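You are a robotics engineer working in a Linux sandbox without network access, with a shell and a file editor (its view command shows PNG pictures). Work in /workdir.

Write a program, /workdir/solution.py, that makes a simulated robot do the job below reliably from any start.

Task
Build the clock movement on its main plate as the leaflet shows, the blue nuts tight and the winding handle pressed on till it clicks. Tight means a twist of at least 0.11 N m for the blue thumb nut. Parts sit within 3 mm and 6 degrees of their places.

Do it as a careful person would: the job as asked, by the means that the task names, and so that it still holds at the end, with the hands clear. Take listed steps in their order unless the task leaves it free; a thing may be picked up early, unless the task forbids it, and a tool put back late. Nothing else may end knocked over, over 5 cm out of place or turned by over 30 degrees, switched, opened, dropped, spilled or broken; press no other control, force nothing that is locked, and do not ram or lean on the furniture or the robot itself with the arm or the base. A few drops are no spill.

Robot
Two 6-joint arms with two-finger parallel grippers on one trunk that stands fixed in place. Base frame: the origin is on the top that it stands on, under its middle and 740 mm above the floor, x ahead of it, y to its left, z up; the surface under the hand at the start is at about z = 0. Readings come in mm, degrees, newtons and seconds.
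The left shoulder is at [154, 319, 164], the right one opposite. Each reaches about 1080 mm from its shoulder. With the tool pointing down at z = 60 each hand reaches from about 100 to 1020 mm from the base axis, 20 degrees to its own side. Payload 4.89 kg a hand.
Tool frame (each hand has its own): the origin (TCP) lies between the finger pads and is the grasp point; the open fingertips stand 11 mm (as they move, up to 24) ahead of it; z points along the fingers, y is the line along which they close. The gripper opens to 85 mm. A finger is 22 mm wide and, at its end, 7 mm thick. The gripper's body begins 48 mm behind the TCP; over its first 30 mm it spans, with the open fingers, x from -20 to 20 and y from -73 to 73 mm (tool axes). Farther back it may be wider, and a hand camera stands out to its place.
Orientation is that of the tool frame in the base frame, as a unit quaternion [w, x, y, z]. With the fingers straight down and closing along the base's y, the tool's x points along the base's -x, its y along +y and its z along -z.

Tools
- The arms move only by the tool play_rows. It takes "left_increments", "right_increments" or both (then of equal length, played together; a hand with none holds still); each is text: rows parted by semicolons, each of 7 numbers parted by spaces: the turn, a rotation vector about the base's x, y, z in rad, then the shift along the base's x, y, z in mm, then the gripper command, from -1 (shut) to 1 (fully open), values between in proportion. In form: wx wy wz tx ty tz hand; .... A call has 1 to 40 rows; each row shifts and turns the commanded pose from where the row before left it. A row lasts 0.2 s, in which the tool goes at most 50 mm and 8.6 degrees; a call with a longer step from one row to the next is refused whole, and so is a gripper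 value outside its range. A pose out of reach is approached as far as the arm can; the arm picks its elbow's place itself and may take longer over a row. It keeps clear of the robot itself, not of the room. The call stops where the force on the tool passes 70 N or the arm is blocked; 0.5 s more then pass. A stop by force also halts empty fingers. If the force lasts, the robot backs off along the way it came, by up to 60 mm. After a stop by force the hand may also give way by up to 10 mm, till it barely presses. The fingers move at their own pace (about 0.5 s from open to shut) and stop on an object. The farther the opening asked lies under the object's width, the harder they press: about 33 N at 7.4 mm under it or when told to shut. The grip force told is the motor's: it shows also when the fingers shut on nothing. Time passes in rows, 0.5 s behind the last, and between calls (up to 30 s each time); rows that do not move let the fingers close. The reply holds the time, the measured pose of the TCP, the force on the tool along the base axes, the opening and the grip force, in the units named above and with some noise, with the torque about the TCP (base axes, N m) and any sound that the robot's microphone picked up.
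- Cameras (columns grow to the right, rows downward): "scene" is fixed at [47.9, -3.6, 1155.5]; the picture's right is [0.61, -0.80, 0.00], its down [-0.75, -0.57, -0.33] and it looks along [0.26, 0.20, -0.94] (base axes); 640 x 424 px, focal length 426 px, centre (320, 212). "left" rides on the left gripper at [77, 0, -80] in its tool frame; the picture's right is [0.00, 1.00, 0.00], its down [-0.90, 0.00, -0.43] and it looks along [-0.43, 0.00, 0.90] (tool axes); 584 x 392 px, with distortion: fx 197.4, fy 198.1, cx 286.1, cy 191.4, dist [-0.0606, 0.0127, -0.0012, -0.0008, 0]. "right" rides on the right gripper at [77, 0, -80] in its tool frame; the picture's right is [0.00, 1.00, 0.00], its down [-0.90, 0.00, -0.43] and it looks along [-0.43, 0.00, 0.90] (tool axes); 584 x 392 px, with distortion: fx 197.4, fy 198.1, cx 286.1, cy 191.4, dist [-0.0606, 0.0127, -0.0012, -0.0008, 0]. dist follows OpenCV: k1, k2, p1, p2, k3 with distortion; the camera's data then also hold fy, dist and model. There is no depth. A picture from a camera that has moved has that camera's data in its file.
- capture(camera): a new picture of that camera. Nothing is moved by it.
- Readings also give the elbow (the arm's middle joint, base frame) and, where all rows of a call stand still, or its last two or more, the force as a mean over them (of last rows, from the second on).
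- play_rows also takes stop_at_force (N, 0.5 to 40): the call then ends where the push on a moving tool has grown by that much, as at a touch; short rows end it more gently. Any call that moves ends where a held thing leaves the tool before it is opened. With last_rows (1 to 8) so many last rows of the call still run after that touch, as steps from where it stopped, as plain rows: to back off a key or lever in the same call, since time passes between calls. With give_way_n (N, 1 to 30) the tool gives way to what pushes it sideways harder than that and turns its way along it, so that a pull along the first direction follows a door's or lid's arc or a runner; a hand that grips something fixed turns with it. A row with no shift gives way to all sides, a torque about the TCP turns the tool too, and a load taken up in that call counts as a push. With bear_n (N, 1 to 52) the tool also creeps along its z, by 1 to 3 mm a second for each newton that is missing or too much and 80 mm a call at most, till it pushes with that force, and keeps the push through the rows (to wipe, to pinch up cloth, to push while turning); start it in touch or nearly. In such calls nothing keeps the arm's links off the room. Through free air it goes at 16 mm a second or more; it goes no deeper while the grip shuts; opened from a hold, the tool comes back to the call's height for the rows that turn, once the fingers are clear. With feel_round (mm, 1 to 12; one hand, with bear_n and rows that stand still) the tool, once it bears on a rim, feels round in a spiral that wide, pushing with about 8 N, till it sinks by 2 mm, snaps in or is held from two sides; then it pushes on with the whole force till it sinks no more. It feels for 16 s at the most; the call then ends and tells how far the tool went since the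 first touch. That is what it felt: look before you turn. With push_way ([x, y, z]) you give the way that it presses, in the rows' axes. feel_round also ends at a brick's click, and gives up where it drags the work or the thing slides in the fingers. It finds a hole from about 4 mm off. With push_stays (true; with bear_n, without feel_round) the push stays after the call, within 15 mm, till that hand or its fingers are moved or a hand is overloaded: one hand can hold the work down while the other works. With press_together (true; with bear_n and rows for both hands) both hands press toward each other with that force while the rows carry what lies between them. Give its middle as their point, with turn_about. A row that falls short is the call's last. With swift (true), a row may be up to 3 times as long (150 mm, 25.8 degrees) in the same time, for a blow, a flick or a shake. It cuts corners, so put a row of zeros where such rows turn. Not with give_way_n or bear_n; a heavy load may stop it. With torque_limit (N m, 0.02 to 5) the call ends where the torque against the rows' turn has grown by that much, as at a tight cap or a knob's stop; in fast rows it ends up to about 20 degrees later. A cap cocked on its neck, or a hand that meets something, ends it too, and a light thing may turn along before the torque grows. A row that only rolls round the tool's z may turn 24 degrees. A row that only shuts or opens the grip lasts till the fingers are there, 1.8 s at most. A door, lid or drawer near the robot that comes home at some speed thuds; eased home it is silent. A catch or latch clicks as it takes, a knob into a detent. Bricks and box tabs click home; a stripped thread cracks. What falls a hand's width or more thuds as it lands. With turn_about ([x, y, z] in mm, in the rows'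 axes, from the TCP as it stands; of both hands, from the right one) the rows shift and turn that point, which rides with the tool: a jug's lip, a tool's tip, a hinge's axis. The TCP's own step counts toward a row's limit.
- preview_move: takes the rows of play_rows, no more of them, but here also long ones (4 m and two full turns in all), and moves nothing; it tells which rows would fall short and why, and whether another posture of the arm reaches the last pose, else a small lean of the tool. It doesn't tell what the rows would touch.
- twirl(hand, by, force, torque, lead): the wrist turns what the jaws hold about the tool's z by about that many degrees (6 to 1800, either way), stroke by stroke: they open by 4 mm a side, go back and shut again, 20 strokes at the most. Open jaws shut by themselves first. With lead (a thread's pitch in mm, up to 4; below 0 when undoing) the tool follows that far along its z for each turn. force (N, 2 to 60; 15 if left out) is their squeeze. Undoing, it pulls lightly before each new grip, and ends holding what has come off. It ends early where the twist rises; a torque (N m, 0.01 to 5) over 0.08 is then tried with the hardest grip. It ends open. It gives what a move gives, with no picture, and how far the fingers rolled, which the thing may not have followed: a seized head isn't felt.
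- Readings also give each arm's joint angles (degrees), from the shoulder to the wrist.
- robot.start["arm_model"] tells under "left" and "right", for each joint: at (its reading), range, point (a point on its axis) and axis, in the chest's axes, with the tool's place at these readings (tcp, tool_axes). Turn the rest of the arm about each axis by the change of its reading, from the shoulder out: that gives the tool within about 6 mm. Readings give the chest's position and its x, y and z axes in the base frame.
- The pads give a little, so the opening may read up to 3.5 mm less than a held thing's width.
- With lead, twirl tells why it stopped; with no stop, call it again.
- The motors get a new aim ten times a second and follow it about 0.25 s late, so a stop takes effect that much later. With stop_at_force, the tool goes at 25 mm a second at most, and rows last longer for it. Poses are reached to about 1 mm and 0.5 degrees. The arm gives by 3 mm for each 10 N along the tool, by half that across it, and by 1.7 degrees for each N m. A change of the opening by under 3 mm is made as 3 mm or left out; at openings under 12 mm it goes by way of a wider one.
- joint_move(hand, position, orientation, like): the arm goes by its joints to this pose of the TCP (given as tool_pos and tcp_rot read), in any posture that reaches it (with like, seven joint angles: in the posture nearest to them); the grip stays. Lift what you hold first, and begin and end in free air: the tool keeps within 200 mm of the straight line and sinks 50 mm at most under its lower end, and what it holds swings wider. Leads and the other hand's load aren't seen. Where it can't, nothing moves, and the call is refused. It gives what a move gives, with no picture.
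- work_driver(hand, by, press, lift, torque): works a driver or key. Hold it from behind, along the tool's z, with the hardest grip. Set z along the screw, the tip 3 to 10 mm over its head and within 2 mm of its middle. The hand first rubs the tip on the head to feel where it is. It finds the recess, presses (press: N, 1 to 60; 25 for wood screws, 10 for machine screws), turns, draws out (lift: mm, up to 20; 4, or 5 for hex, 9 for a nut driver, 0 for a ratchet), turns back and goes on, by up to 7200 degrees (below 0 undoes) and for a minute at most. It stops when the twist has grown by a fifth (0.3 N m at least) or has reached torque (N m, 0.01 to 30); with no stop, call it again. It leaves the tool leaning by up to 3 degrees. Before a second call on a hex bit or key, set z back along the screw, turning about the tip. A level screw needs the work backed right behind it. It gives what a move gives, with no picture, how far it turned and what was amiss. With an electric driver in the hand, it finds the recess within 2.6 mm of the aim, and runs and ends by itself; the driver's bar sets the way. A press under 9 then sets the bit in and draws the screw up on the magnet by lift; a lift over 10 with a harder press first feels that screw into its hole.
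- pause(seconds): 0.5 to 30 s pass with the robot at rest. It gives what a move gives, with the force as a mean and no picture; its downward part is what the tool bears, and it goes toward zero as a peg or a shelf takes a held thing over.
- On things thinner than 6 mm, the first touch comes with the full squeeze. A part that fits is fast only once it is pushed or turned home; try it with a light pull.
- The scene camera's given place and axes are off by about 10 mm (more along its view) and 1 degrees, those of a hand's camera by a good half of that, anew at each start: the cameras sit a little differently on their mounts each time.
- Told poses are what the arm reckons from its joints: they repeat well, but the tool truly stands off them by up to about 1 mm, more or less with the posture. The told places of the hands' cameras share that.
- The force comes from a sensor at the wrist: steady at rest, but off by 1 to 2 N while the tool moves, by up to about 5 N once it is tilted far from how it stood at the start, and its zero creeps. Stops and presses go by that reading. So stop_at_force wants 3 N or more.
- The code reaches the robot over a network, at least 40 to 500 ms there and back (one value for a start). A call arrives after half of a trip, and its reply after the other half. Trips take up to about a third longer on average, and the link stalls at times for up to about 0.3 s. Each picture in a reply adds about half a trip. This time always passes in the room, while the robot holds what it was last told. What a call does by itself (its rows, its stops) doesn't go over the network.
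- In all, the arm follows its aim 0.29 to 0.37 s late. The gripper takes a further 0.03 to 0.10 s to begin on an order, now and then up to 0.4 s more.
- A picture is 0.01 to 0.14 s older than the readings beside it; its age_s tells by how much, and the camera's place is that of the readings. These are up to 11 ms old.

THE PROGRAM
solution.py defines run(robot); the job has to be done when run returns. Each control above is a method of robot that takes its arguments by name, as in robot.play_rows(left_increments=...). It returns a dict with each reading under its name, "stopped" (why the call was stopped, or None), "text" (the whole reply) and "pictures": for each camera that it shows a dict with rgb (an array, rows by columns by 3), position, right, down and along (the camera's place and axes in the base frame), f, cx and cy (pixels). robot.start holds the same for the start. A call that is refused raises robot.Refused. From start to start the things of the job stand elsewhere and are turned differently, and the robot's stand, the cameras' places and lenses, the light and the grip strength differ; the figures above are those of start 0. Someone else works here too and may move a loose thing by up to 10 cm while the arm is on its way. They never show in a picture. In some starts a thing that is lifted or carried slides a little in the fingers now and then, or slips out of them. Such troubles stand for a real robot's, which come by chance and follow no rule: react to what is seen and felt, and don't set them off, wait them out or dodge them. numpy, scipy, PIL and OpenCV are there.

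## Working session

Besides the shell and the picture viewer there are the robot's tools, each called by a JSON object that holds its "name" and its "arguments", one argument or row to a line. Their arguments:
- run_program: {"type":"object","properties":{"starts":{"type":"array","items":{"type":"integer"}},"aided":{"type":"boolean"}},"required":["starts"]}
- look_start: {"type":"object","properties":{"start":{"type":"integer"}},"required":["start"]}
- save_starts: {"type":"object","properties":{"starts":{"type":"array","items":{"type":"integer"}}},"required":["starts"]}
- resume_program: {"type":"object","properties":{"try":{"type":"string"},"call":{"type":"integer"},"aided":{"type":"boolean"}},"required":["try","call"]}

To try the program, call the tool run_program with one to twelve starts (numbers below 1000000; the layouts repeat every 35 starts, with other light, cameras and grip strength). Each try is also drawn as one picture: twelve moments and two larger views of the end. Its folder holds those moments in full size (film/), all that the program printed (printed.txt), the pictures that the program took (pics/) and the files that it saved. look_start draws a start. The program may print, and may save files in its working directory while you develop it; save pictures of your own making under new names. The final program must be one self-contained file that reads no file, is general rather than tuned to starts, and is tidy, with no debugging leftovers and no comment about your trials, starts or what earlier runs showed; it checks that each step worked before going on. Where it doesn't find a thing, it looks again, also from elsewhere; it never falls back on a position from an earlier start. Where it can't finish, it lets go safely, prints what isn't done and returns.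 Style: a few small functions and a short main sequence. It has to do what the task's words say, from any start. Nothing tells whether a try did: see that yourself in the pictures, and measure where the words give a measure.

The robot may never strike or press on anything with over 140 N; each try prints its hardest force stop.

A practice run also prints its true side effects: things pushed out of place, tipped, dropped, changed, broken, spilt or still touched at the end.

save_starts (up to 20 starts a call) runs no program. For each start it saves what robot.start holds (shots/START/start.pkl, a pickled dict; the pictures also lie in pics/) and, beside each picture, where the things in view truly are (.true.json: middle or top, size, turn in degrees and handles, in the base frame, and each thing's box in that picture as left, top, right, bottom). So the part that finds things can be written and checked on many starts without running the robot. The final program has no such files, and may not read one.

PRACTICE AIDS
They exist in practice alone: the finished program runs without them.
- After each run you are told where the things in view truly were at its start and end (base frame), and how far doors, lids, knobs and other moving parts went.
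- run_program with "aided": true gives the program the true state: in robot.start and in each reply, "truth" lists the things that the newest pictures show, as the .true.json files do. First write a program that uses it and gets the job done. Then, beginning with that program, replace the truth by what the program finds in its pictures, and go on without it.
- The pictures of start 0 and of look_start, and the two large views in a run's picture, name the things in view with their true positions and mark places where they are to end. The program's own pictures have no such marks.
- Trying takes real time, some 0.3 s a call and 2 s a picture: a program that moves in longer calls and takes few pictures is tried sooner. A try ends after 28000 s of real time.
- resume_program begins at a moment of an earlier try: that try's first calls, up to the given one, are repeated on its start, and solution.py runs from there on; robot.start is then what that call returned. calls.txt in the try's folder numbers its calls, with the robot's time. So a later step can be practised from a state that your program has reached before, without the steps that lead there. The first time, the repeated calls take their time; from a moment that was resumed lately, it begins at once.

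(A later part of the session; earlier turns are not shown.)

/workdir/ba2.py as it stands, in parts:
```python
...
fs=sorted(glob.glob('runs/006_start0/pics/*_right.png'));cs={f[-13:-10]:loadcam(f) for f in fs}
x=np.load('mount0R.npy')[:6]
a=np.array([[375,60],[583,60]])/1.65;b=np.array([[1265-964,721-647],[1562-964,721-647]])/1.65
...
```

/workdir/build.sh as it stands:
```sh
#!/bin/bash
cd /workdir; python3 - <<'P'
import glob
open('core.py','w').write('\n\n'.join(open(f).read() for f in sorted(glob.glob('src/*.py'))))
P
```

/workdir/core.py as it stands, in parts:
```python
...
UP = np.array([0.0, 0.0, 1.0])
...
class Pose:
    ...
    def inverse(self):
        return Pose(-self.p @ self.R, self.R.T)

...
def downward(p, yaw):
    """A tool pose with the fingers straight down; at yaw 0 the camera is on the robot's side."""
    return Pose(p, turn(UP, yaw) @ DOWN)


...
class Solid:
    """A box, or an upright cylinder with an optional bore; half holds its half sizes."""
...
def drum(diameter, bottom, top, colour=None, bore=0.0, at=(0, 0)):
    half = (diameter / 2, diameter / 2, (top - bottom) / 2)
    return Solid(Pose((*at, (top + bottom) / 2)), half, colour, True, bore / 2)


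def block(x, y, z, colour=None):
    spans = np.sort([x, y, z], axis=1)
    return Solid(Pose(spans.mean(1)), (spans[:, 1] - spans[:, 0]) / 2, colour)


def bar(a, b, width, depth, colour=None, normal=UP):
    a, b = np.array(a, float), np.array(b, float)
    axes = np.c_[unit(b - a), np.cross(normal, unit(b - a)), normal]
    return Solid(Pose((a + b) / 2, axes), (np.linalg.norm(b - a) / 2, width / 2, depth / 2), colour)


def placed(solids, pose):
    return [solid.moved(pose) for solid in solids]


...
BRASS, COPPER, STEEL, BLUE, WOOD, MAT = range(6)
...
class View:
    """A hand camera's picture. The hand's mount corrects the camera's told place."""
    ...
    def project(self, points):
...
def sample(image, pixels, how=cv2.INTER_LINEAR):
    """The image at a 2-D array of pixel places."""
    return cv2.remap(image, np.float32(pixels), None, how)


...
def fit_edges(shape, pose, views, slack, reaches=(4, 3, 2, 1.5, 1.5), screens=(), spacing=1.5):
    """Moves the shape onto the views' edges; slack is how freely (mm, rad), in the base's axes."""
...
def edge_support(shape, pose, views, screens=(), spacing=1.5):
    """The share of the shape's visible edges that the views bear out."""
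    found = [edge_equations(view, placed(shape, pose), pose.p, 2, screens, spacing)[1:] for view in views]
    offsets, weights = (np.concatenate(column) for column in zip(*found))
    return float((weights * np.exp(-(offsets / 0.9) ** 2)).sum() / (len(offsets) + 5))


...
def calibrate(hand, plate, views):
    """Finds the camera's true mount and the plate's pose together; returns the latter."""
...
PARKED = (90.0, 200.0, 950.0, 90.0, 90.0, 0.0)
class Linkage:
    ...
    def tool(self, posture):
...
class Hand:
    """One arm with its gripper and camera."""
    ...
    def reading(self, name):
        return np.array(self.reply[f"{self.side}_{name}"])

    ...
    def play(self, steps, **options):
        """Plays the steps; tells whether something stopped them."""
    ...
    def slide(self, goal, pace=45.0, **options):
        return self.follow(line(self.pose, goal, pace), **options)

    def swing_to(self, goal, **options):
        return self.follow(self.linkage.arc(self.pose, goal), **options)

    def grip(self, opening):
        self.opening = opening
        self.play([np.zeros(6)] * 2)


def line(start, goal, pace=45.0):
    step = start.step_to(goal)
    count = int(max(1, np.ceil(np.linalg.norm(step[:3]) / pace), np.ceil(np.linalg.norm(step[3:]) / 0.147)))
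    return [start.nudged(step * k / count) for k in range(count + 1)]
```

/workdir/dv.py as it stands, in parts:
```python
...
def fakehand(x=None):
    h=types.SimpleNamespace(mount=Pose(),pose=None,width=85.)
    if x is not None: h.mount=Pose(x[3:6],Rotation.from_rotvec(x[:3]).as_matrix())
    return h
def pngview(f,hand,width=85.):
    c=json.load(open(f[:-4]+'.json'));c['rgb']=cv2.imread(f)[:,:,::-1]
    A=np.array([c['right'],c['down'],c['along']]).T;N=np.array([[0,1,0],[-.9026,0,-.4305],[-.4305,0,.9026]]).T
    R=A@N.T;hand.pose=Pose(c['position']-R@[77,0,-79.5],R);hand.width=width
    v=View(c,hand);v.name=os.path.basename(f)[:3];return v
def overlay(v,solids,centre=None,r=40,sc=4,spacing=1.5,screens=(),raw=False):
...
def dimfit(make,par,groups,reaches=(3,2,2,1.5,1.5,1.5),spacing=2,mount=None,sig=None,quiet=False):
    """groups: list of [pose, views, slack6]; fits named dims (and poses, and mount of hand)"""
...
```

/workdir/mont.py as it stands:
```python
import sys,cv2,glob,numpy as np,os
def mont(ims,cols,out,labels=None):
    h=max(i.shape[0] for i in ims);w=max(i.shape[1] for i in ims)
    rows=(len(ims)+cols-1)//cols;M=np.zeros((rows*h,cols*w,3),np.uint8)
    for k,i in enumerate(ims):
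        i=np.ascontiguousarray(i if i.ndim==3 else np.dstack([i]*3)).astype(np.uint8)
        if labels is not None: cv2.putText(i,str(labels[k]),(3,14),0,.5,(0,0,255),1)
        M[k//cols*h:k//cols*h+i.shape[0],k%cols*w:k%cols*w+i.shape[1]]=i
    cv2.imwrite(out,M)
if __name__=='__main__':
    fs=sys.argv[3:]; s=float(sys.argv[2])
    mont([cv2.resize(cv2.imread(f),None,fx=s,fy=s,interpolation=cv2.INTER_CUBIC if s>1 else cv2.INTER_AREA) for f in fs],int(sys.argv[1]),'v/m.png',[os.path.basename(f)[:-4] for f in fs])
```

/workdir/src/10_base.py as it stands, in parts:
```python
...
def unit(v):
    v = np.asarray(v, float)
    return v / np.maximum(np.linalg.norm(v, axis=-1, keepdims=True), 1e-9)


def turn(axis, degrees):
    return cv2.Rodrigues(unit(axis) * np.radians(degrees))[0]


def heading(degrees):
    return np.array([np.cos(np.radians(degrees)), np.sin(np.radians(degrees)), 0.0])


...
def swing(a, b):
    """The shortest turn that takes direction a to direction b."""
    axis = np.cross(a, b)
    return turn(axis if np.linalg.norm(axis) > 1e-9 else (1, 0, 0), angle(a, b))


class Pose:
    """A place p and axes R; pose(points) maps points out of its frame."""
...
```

View /workdir/v/m.png

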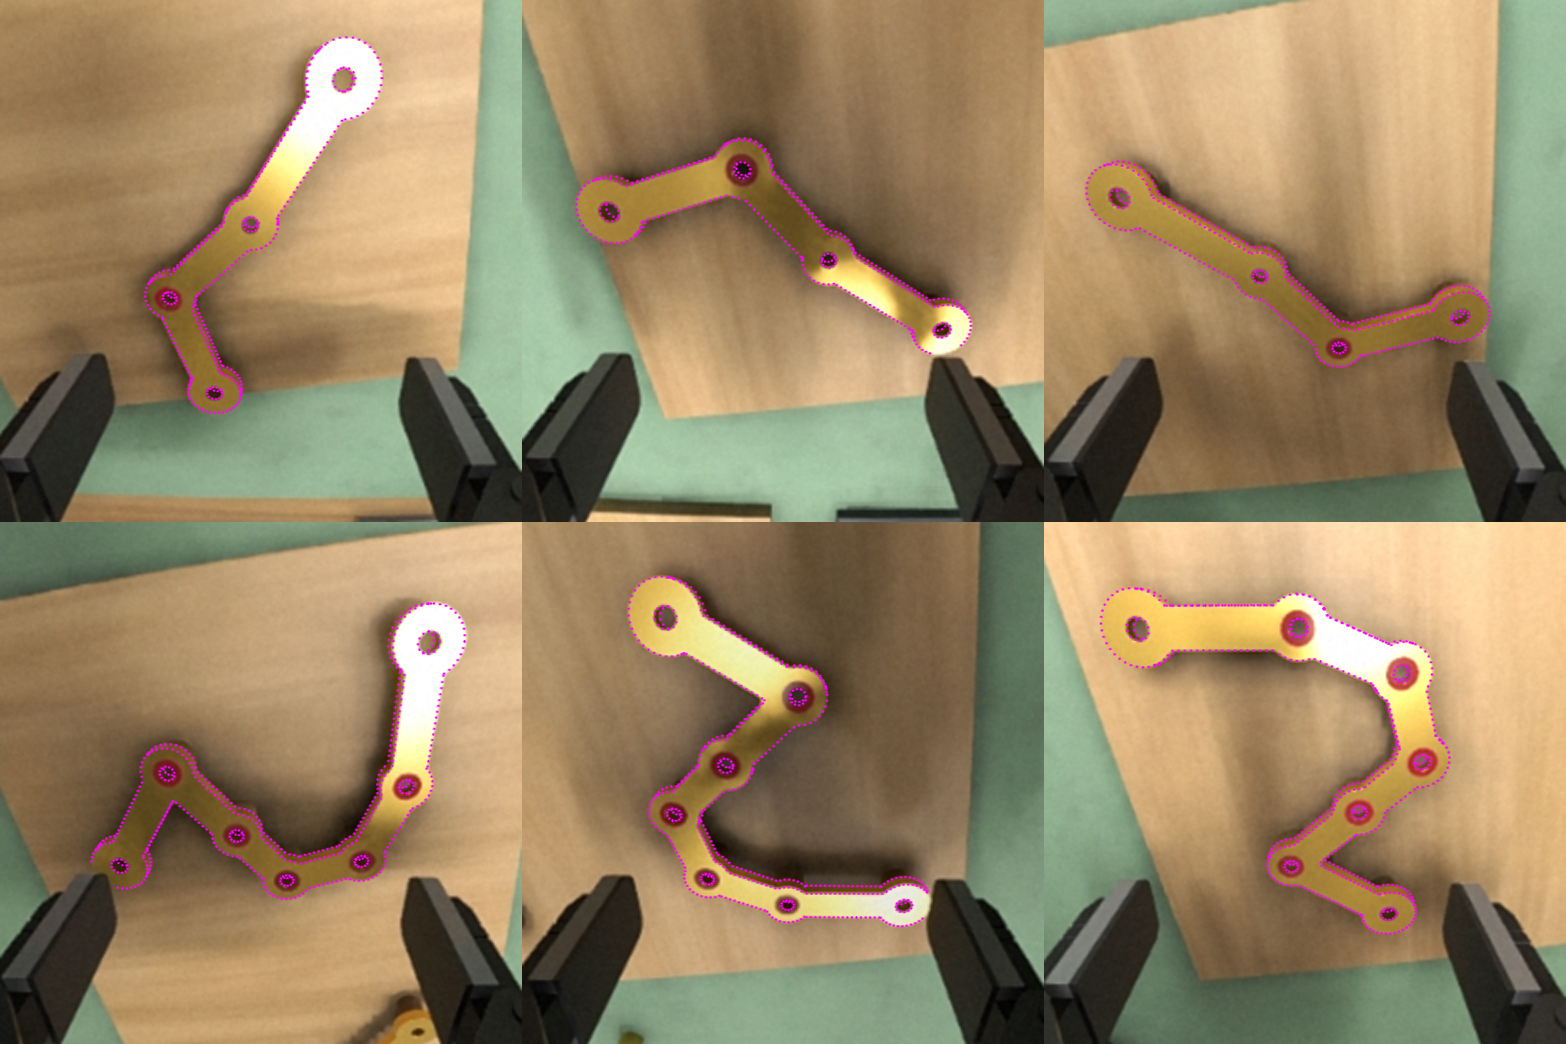

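```bash
cd /workdir && cat > t.py <<'E'
from dv import *
h=fakehand(np.load('mount0R.npy'))
def V(run,n,w): return pngview(f'runs/{run}_start0/pics/{n:03d}_right.png',h,w)
ims=[]
UPR=[3,3,.01,1e-4,1e-4,1e-4]
def go(make,par,pose,views,sl=UPR,r=36,zc=20,sig=None):
    pose=fit_edges(make(par),pose,views,sl,reaches=(6,4,3,2))
    g=[[pose,views,sl]];o=dimfit(make,par,g,spacing=1,sig=sig); print('yaw',np.degrees(np.arctan2(g[0][0].R[1,0],g[0][0].R[0,0])))
    for v in views[:5]: ims.append(overlay(v,placed(make(o),g[0][0]),g[0][0]((0,0,zc)),r=r,sc=4))
def search(shape,vs,poses):
    return max(poses,key=lambda P:edge_support(shape,P,vs))
# ratchet
mk=lambda p:[drum(p['d'],0,p['t'],STEEL),drum(p['dh'],p['t'],11,STEEL,bore=p['b'])];par=dict(d=28,t=3,dh=12,b=4.4);vs=[V('008',n,85) for n in (77,82,87)]
ax=lambda az,t:heading(az)*np.sin(np.radians(t))+UP*np.cos(np.radians(t))
P=search(mk(par),vs,[Pose(np.array([501,347,11])-5.5*ax(a,25),swing(UP,ax(a,25))) for a in range(0,360,10)])
go(mk,par,P,vs,[3,3,3,.1,.1,.1],zc=5)
# handle
Y=turn((1,0,0),90)
def mk(p): return [drum(p['d'],0,p['h'],BRASS)]+[Solid(Pose((s*p['x'],0,p['z']),Y),(p['D']/2,p['D']/2,p['t']/2),BRASS,True,p['B']/2) for s in(-1,1)]
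par=dict(d=10.5,h=20,x=10,z=26,D=18,t=3.5,B=8);vs=[V('008',n,85) for n in (92,97,102,107)]
P=search(mk(par),vs,[Pose((415+dx,-15+dy,8),turn(UP,a)) for a in range(0,180,10) for dx in range(-8,9,2) for dy in range(-8,9,2)])
go(mk,par,P,vs,[3,3,.01,1e-4,1e-4,.2])
# balance
mk=lambda p:[drum(p['ds'],0,35,STEEL),drum(p['d'],p['z0'],p['z1'],COPPER,bore=p['di']),drum(p['dh'],38,42,BRASS,bore=p['b'])];par=dict(ds=9,d=36,di=30,z0=35,z1=38,dh=11.6,b=3.8)
go(mk,par,Pose((402,258,8)),[V('007',n,30) for n in (209,211,170)]+[V('008',n,85) for n in (62,77)],zc=30)
# fork
def mk(p):
    z=p['z']
    return [drum(p['ds'],0,z-1,STEEL),drum(11.6,z+1,42,BRASS,bore=3.8),bar((0,0,z),(p['L'],0,z),p['w'],2.2,STEEL)]+[bar((0,0,z),(p['ax'],s*p['ay'],z),p['w'],2.2,STEEL) for s in(-1,1)]
par=dict(ds=9,z=31.5,L=20,w=3,ax=-8,ay=13);vs=[V('007',n,30) for n in (170,172)]+[V('008',n,85) for n in (77,82,87)]
P=search(mk(par),vs,[Pose((479,290,8),turn(UP,a)) for a in range(0,360,5)])
go(mk,par,P,vs,[3,3,.01,1e-4,1e-4,.2],zc=30)
go(lambda p:[drum(p['d'],0,44,BRASS,bore=p['b'])],dict(d=12,b=5.4),Pose((372,183,0)),[V('007',n,30) for n in (247,249,209)],zc=30)
go(lambda p:[drum(12,0,p['z'],BLUE),drum(p['d'],p['z'],13,BLUE,bore=p['b'])],dict(d=17.5,b=5,z=4),Pose((461,27,8)),[V('008',n,85) for n in (92,97,102)],zc=8)
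mont(ims,6,'v/m.png')
E
python3 t.py
```

```text
{'d': 28.68, 't': 3.14, 'dh': 12.69, 'b': 3.76} [(array([497.82, 346.86,   7.4 ]), np.float64(25.5))]
yaw 0.005239341319940305
{'d': 10.17, 'h': 17.4, 'x': 10.97, 'z': 26.49, 'D': 17.5, 't': 2.98, 'B': 5.89} [(array([421.43, -15.92,   8.  ]), np.float64(0.0))]
yaw 89.93575946915493
{'ds': 8.78, 'd': 34.63, 'di': 30.85, 'z0': 33.31, 'z1': 38.14, 'dh': 11.54, 'b': 3.52} [(array([401.52, 258.03,   8.  ]), np.float64(0.0))]
yaw -5.347419078319448e-08
{'ds': 8.94, 'z': 32.34, 'L': 20.5, 'w': 3.55, 'ax': -7.69, 'ay': 13.96} [(array([480.12, 288.97,   8.  ]), np.float64(0.0))]
yaw -145.50128558352992
{'d': 11.68, 'b': 4.76} [(array([371.73, 183.06,   0.  ]), np.float64(0.0))]
yaw -9.60796552832063e-07
{'d': 17.51, 'b': 4.59, 'z': 4.46} [(array([460.54,  27.06,   8.  ]), np.float64(0.0))]
yaw -1.7701712155297128e-08
```

View /workdir/v/m.png

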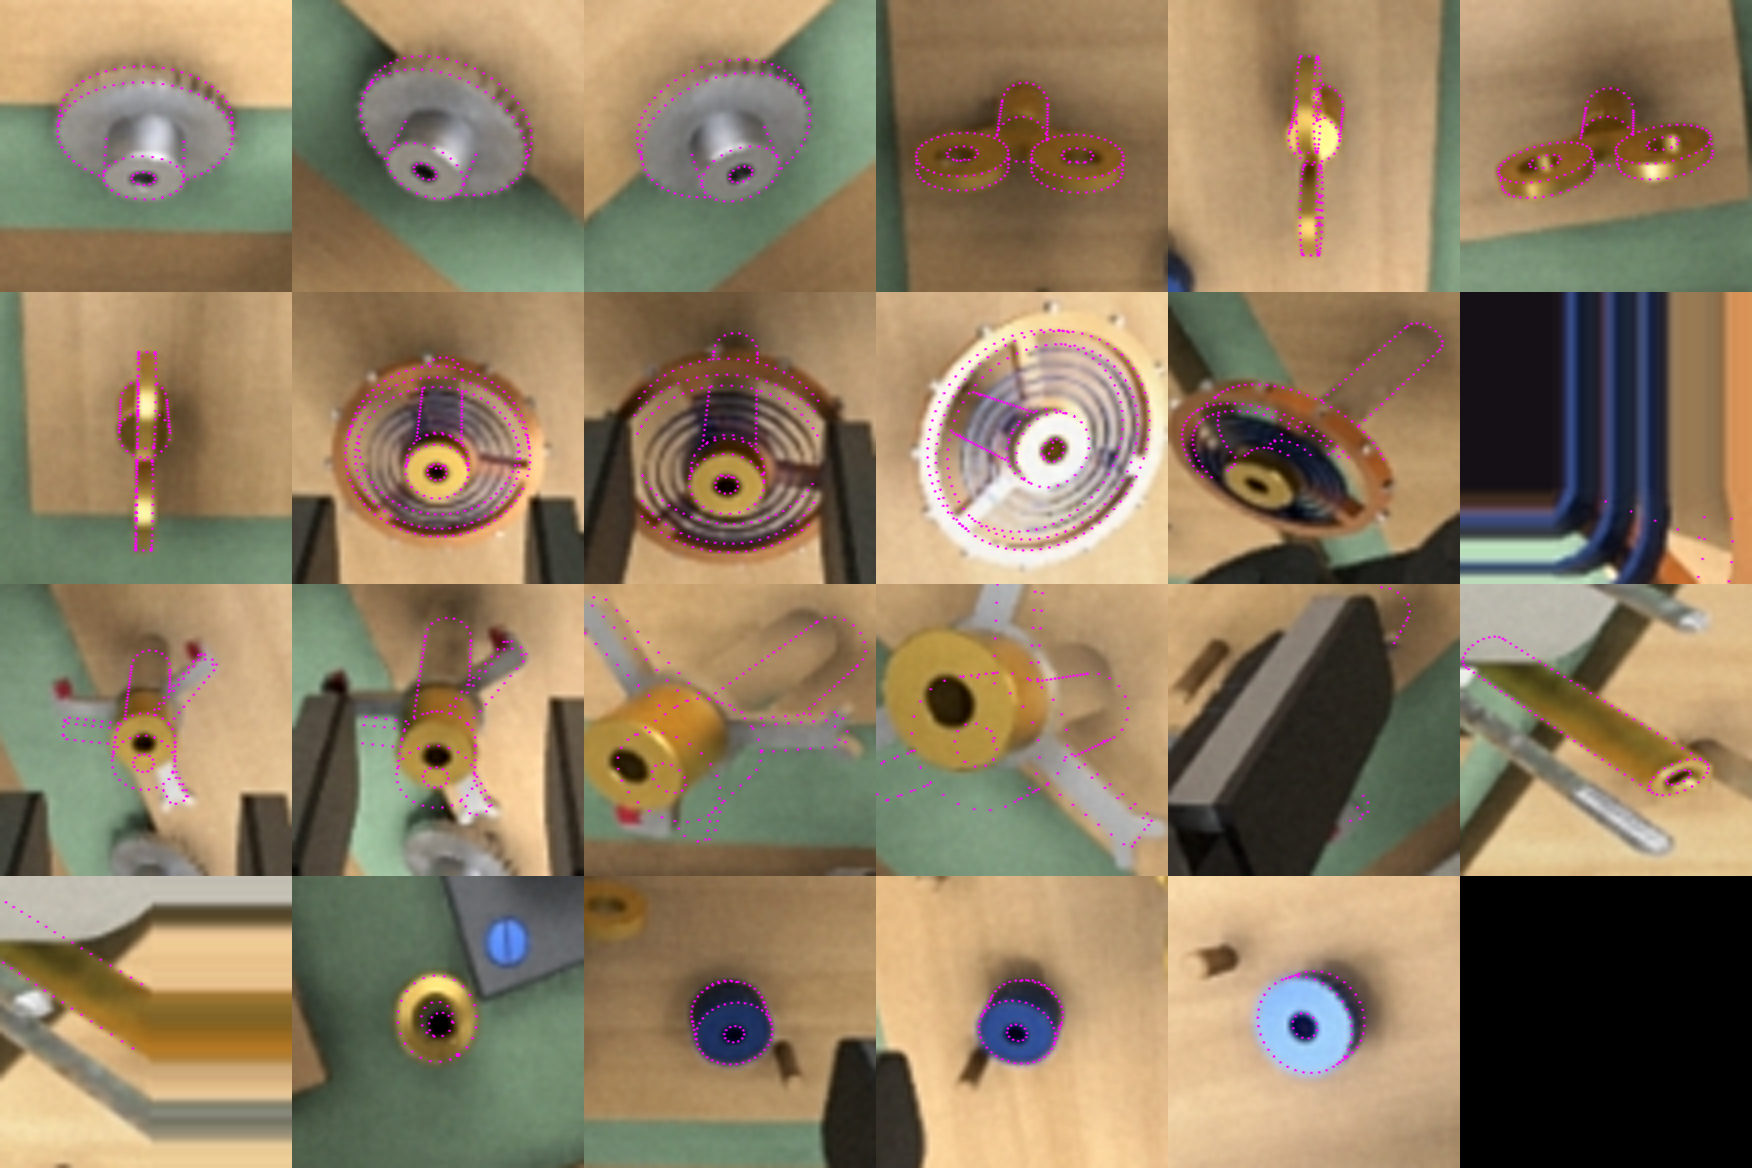

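```bash
cd /workdir && cat > t.py <<'E'
from dv import *
h=fakehand(np.load('mount0R.npy'))
def V(run,n,w): return pngview(f'runs/{run}_start0/pics/{n:03d}_right.png',h,w)
def ortho(v,c,z,r=26,sc=7):
    g=np.arange(-r,r,1/sc);X,Y=np.meshgrid(g,g)
    P=np.stack([c[0]-Y,c[1]-X,0*X+z],-1)
    im=sample(v.rgb[:,:,::-1].copy(),v.project(P),cv2.INTER_CUBIC)
    for k in range(-20,21,10):
        cv2.line(im,((r+k)*sc,0),((r+k)*sc,8),(0,0,255));cv2.line(im,(0,(r+k)*sc),(8,(r+k)*sc),(0,0,255))
    cv2.drawMarker(im,(r*sc,r*sc),(255,0,0),0,20)
    return im
ims=[]
for z in (50,40.5): 
  for v in [V('007',n,30) for n in (170,172,209)]+[V('008',n,85) for n in (77,82)]: ims.append(ortho(v,(479,290),z))
for z in (46,):
  for v in [V('007',n,30) for n in (209,211,170)]+[V('008',n,85) for n in (62,92)]: ims.append(ortho(v,(401.5,258),z))
mont(ims,5,'v/m.png')
E
python3 t.py
```

```text
(no output)
```

View /workdir/v/m.png

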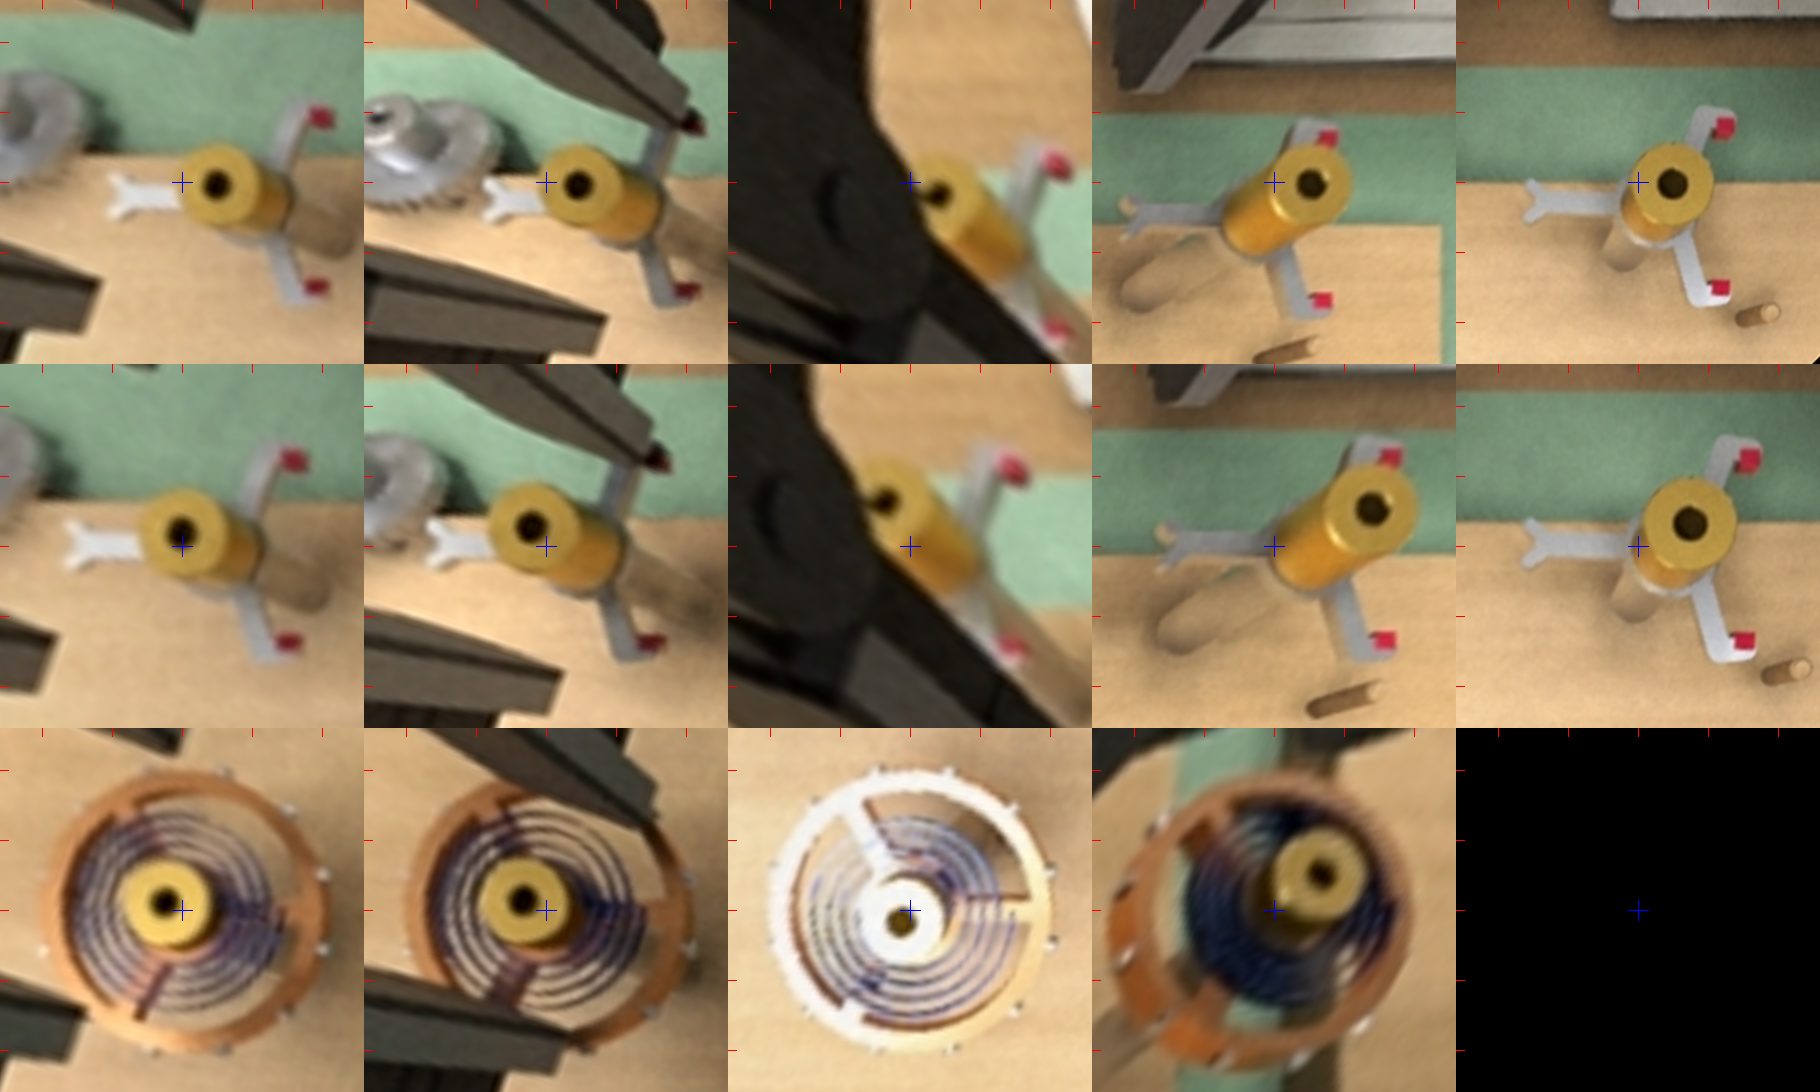

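```bash
cd /workdir && cat > src/30_kit.py <<'E'
# ---------------------------------------------------------------- the kit, in mm

BRASS, COPPER, STEEL, BLUE, WOOD, MAT = range(6)

# Places on the main plate: x to the right and y away, as in the leaflet's view from above.
ARBORS = {"barrel": (-58.0, -8.0), "centre": (-29.8, 11.8), "third": (-4.1, -6.2), "fourth": (9.9, 18.1),
          "escape": (34.3, 22.4), "fork": (47.5, 3.6), "balance": (63.6, -19.3)}
STUDS = [(-86.0, -41.0), (-36.0, 50.0), (-10.0, -45.0), (87.0, 10.0)]
PLATE_TOP, COLLAR_TOP, ARBOR_TOP, STUD_TOP, BARREL_ARBOR_TOP = 26.0, 27.0, 76.0, 84.0, 91.0
PLATE = ([block((-112, 112), (-71, 71), (0, 6), STEEL),
          block((-98, 98), (-51, 51), (23, PLATE_TOP), STEEL), block((-88, 88), (-61, 61), (23, PLATE_TOP), STEEL)]
         + [drum(20, 23, PLATE_TOP, STEEL, at=(x, y)) for x in (-88, 88) for y in (-51, 51)]
         + [block((x - 9, x + 9), (y * 61.5, y * 67), (6, 28), STEEL) for x in (-62, 62) for y in (-1, 1)]
         + [drum(7.4, 6, 7.3, BLUE, at=(x, y)) for x in (-104, 104) for y in (-64, 64)]
         + [drum(8.2, PLATE_TOP, COLLAR_TOP, BRASS, at=at) for at in ARBORS.values()]
         + [drum(3.5, COLLAR_TOP, BARREL_ARBOR_TOP if name == "barrel" else ARBOR_TOP, STEEL, at=at)
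            for name, at in ARBORS.items()]
         + [drum(4.8, PLATE_TOP, STUD_TOP, STEEL, at=at) for at in STUDS])


def hub(bottom, top=42, colour=BRASS, diameter=11.7):
    return drum(diameter, bottom, top, colour, bore=3.8)


def wheel(colour, outside, inside, level):
    return [hub(level + 2.4), drum(outside, level, level + 2.4, colour, bore=inside), drum(11.6, 0, level, STEEL)]


def ring(x):
    return Solid(Pose((x, 0, 26.4), turn((1, 0, 0), 90)), (8.7, 8.7, 1.5), BRASS, True, 3.0)


def bridge(holes):
    ends = [np.array([*hole, 2.0]) for hole in holes]
    return ([drum(18, 0, 4, BRASS, 5.3, hole) if hole in STUDS else drum(15, 0, 4, BRASS, 4.2, hole) for hole in holes]
            + [bar(a + 4 * unit(b - a), b - 4 * unit(b - a), 10, 4, BRASS) for a, b in zip(ends, ends[1:])])


HOLES = {"barrel bridge": [STUDS[0], ARBORS["barrel"], ARBORS["centre"], STUDS[1]],
         "train bridge": [STUDS[2], *list(ARBORS.values())[2:], STUDS[3]]}
SHAPES = {
    "barrel": [hub(17.7, colour=STEEL), drum(50.3, 4, 17.7, BRASS), drum(57, 1, 4, BRASS)],
    "centre": wheel(BRASS, 50, 42, 20.4),
    "third": wheel(COPPER, 44.5, 35.5, 24),
    "fourth": wheel(STEEL, 37, 29.2, 27.7),
    "escape": wheel(BLUE, 25.5, 15.5, 30.6),
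    "fork": [hub(33), drum(9, 0, 31, STEEL), bar((0, 0, 32), (-20.5, 0, 32), 3.8, 2.2, STEEL)]
            + [bar((0, 0, 32), (4.5, y, 32), 3.8, 2.2, STEEL) for y in (-15.5, 15.5)]
            + [block((6, 9.5), (y - 1.5, y + 1.5), (31, 34), COPPER) for y in (-13, 13)],
    "balance": [hub(38), drum(39.4, 35, 38, COPPER, bore=33.6), drum(9, 0, 35, STEEL)],
    "pillar": [drum(11.7, 0, 44, BRASS, bore=4.8)],
    "nut": [drum(17.5, 4.3, 13, BLUE, bore=4.6), drum(12, 0, 4.3, BLUE)],
    "ratchet": [hub(3, 11, STEEL, 12.7), drum(28.7, 0, 3, STEEL)],
    "handle": [drum(10.3, 0, 18, BRASS), ring(-10.8), ring(10.8)],
    **{name: bridge(holes) for name, holes in HOLES.items()}}
E
./build.sh; cat > t.py <<'E'
from dv import *
h=fakehand(np.load('mount0R.npy'))
def V(run,n,w): return pngview(f'runs/{run}_start0/pics/{n:03d}_right.png',h,w)
ims=[]
def go(make,par,pose,views,sl,r=36,zc=20,sig=None):
    pose=fit_edges(make(par),pose,views,sl,reaches=(3,2))
    g=[[pose,views,sl]];o=dimfit(make,par,g,spacing=1,sig=sig); print('yaw',np.degrees(np.arctan2(g[0][0].R[1,0],g[0][0].R[0,0])))
    for v in views[:5]: ims.append(overlay(v,placed(make(o),g[0][0]),g[0][0]((0,0,zc)),r=r,sc=4))
mk=lambda p:[drum(p['ds'],0,35,STEEL),drum(p['d'],p['z0'],p['z1'],COPPER,bore=p['di']),drum(p['dh'],38,42,BRASS,bore=p['b'])];par=dict(ds=9,d=39.4,di=33.6,z0=35,z1=38,dh=11.6,b=3.8)
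go(mk,par,Pose((401.5,258,8)),[V('007',n,30) for n in (209,211,170)]+[V('008',n,85) for n in (62,)],[3,3,.01,1e-4,1e-4,1e-4],zc=30)
def mk(p):
    z=p['z']
    return [drum(p['ds'],0,z-1,STEEL),drum(11.6,z+1,42,BRASS,bore=3.8),bar((0,0,z),(-p['L'],0,z),p['w'],2.2,STEEL)]+[bar((0,0,z),(p['ax'],s*p['ay'],z),p['w'],2.2,STEEL) for s in(-1,1)]+[block((p['x0'],p['x1']),(s*p['y0'],s*p['y1']),(z-1,p['zz']),COPPER) for s in (-1,1)]
par=dict(ds=9,z=31.5,L=20,w=3.8,ax=4.5,ay=15.5,x0=6,x1=9.5,y0=11.5,y1=14.5,zz=34);vs=[V('007',n,30) for n in (170,172)]+[V('008',n,85) for n in (77,82)]
go(mk,par,Pose((478.7,285.2,8),turn(UP,-92)),vs,[3,3,.01,1e-4,1e-4,.2],zc=30,r=50)
mont(ims,4,'v/m.png')
E
python3 t.py
```

```text
{'ds': 8.49, 'd': 40.11, 'di': 34.58, 'z0': 35.19, 'z1': 38.02, 'dh': 11.56, 'b': 3.55} [(array([401.47, 258.12,   8.  ]), np.float64(0.0))]
yaw 4.50650978703938e-09
{'ds': 8.83, 'z': 32.36, 'L': 20.1, 'w': 3.52, 'ax': 3.57, 'ay': 16.05, 'x0': 4.77, 'x1': 9.04, 'y0': 11.62, 'y1': 13.99, 'zz': 33.41} [(array([478.55, 285.11,   8.01]), np.float64(0.0))]
yaw -91.5902299332021
```

View /workdir/v/m.png

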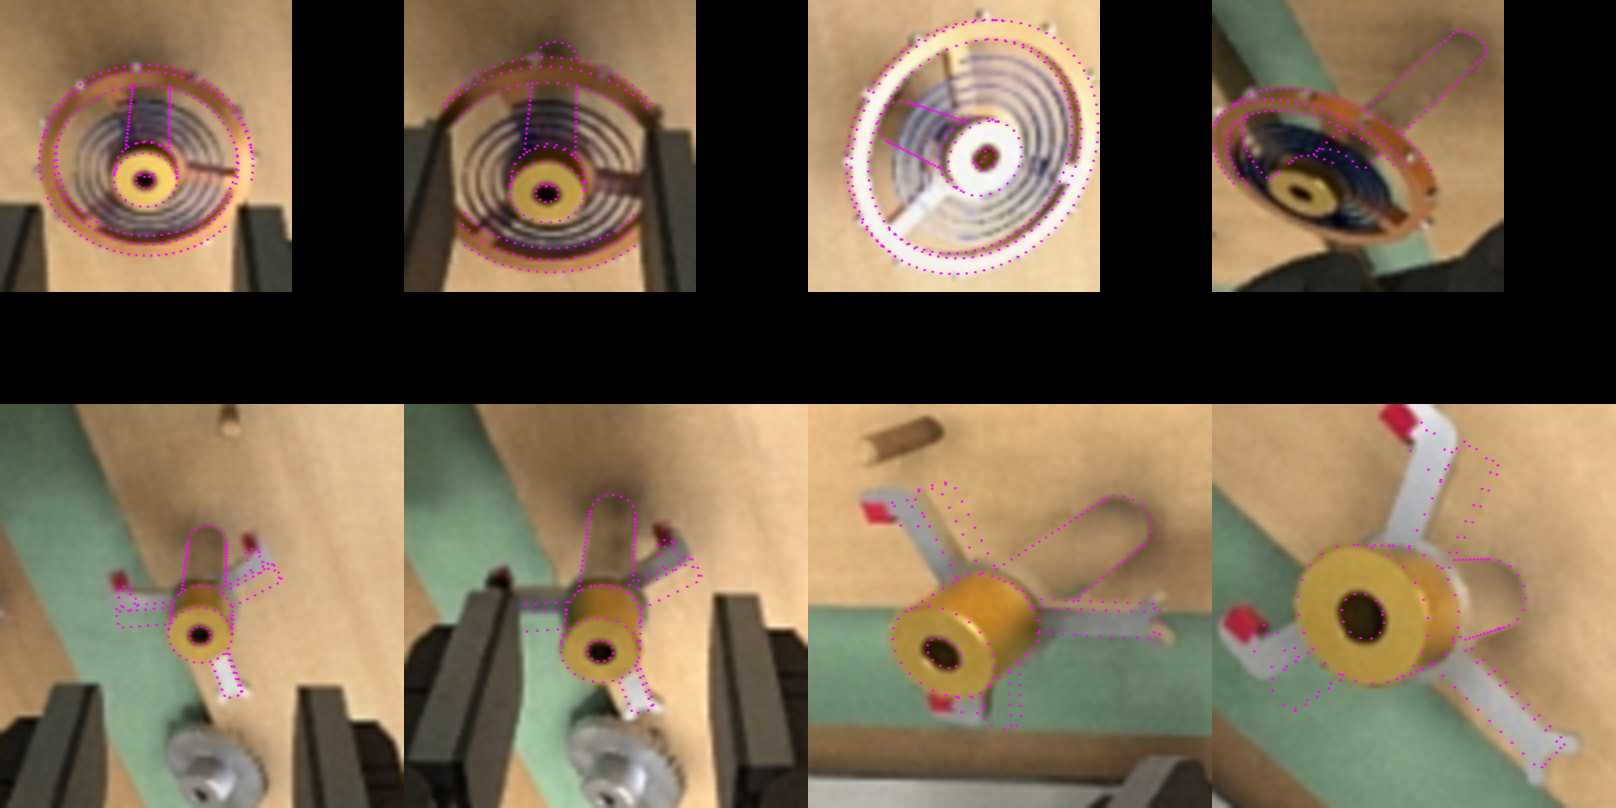

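```bash
cd /workdir && sed -i 's/ax=4.5,ay=15.5,x0=6,x1=9.5,y0=11.5,y1=14.5/ax=7.8,ay=15.5,x0=9.5,x1=12.5,y0=11.5,y1=14.5/' t.py && python3 t.py
```

```text
{'ds': 8.49, 'd': 40.11, 'di': 34.58, 'z0': 35.19, 'z1': 38.02, 'dh': 11.56, 'b': 3.55} [(array([401.47, 258.12,   8.  ]), np.float64(0.0))]
yaw 4.50650978703938e-09
{'ds': 8.84, 'z': 32.34, 'L': 20.14, 'w': 3.49, 'ax': 8.33, 'ay': 15.65, 'x0': 8.92, 'x1': 11.69, 'y0': 11.78, 'y1': 14.11, 'zz': 33.43} [(array([478.56, 285.07,   8.01]), np.float64(0.0))]
yaw -91.63118075878786
```

View /workdir/v/m.png

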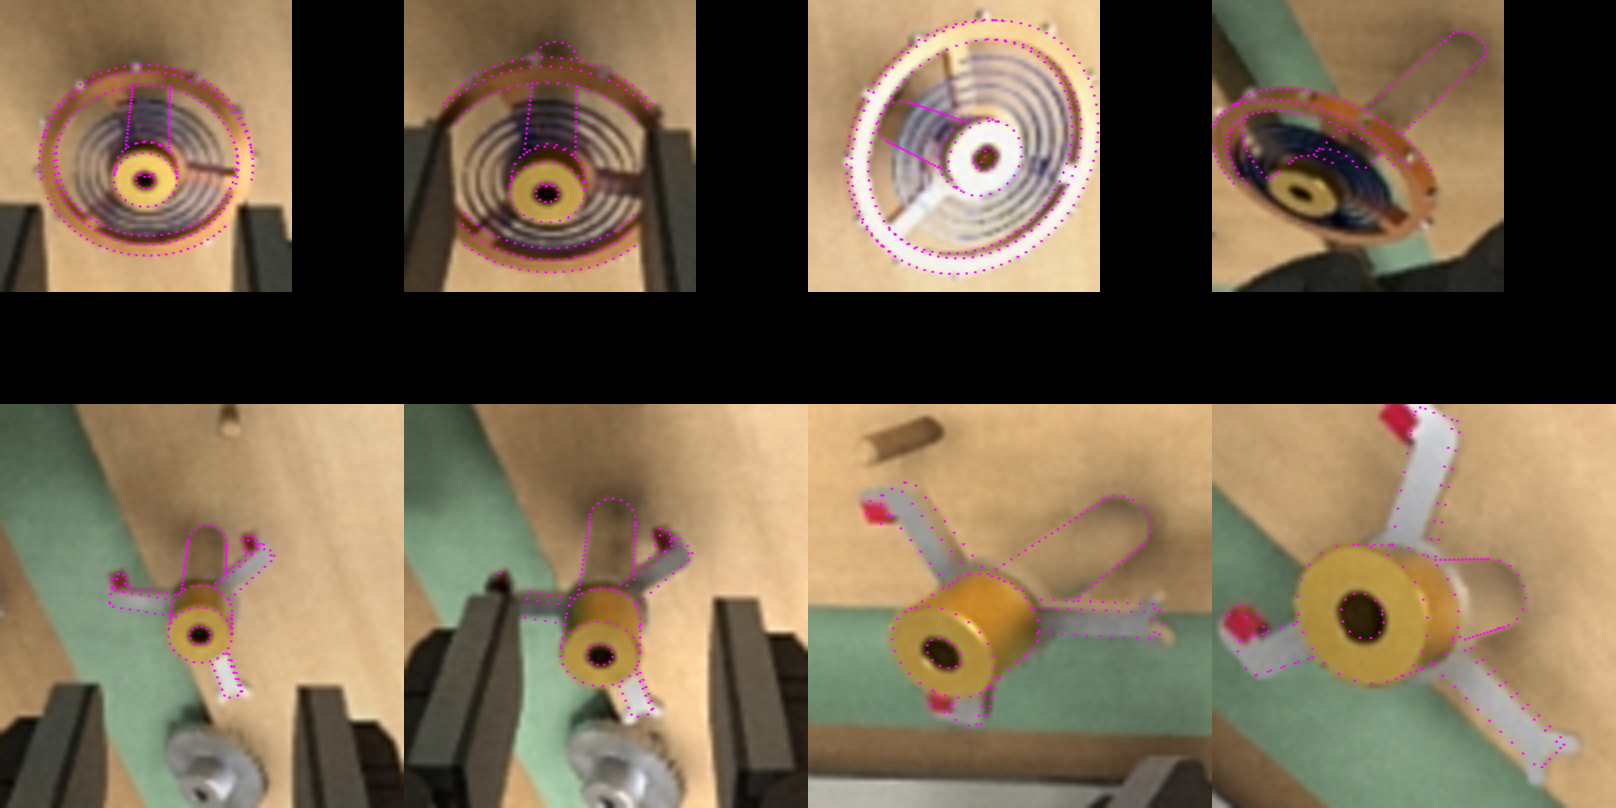

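```bash
cd /workdir && python3 - <<'E'
s=open('src/30_kit.py').read()
s=s.replace('''[hub(33), drum(9, 0, 31, STEEL), bar((0, 0, 32), (-20.5, 0, 32), 3.8, 2.2, STEEL)]
            + [bar((0, 0, 32), (4.5, y, 32), 3.8, 2.2, STEEL) for y in (-15.5, 15.5)]
            + [block((6, 9.5), (y - 1.5, y + 1.5), (31, 34), COPPER) for y in (-13, 13)],''','''[hub(33.4), drum(8.8, 0, 31.2, STEEL), bar((0, 0, 32.3), (-20.2, 0, 32.3), 3.5, 2.2, STEEL)]
            + [bar((2, 0, 32.3), (8, y, 32.3), 3.5, 2.2, STEEL) for y in (-15.6, 15.6)]
            + [block((9, 11.7), (y - 1.2, y + 1.2), (31.2, 33.4), COPPER) for y in (-13, 13)],''')
s=s.replace('drum(39.4, 35, 38, COPPER, bore=33.6), drum(9, 0, 35, STEEL)','drum(40, 35.2, 38, COPPER, bore=34.5), drum(8.8, 0, 35.2, STEEL)')
open('src/30_kit.py','w').write(s)
E
./build.sh; cat > solution.py <<'E'
import sys,time; sys.path.insert(0,'/workdir')
from core import *
np.set_printoptions(precision=2,suppress=True,linewidth=200)
def run(robot):
    L,R=Hand(robot,'left'),Hand(robot,'right')
    look=lambda h:View(robot.capture(camera=h.side)['pictures'][h.side],h)
    L.swing_to(L.linkage.tool(PARKED))
    plate=Pose((291.3,70.1,0),turn(UP,-90))
    views=[]
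    for p,yaw,tilt in [((330,70,130),0,0),((291,110,125),90,0),((291,30,125),-90,0),((300,0,125),-20,0),((300,140,125),20,0),((300,70,130),0,30)]:
        g=downward(p,yaw); g=Pose(g.p,turn(g.R[:,1],-tilt)@g.R)
        R.swing_to(g); views.append(look(R))
    plate=calibrate(R,plate,views)
    print(plate.p,Rotation.from_matrix(plate.R).as_rotvec(degrees=True),R.mount.p,Rotation.from_matrix(R.mount.R).as_rotvec(degrees=True))
    R.opening=28
    R.swing_to(downward((307.4,314,140),20)); R.slide(downward((307.4,314,80),20)); v=look(R)
    part=fit_edges(SHAPES['centre'],Pose((307.4,314,8)),[v],[3,3,.01,1e-4,1e-4,1e-4]); print(part.p)
    R.slide(downward((*part.p[:2],62.4),20)); R.grip(0); print(R.pose.p,R.width)
    held=R.pose.inverse()@part
    R.slide(R.pose+UP*80)
    pin=plate((*ARBORS['centre'],0))
    R.swing_to(downward((*pin[:2],140),0))
    v=look(R)
    print('held',held.p,(R.pose.inverse()@fit_edges(SHAPES['centre'],R.pose@held,[v],[2,2,2,.05,.05,1e-4])).p)
    print('plate',fit_edges(PLATE,plate,[v],[2,2,.01,1e-4,1e-4,1e-4],screens=placed(SHAPES['centre'],R.pose@held),spacing=3).p-plate.p)
    for off in [(0,0),(1,0),(0,1),(-1.5,0),(0,-1.5),(2.2,0),(0,2.2)]:
        g=downward((pin[0]+off[0],pin[1]+off[1],54.4+80),0)
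        R.slide(g); 
        s=R.slide(g+UP*-20,pace=3,stop_at_force=6)
        print(off,s,R.pose.p-g.p,R.reading('ft_force'),R.reading('torque'),R.width)
        if not s and off in[(0,0),(1,0),(-1.5,0)]:
            s=R.slide(g+UP*-58,pace=4,stop_at_force=8)
            print('   ',s,R.pose.p-g.p,R.reading('ft_force'),R.reading('torque'),R.reply['text'][-200:])
        R.slide(Pose((*R.pose.p[:2],g.p[2]+3),g.R),pace=10)
        v=look(R);q=R.pose.inverse()@fit_edges(SHAPES['centre'],R.pose@held,[v],[2,2,2,.05,.05,1e-4]);print('   held',q.p,q.axis,R.reading('ft_force'))
    g=downward((pin[0]+2.8,pin[1]+1,54.4+78),0);R.slide(g)
    R.play([np.zeros(6)]*3,bear_n=8,feel_round=5);print(R.reply['text'])
    look(R)
E
echo
```

```text
(no output)
```

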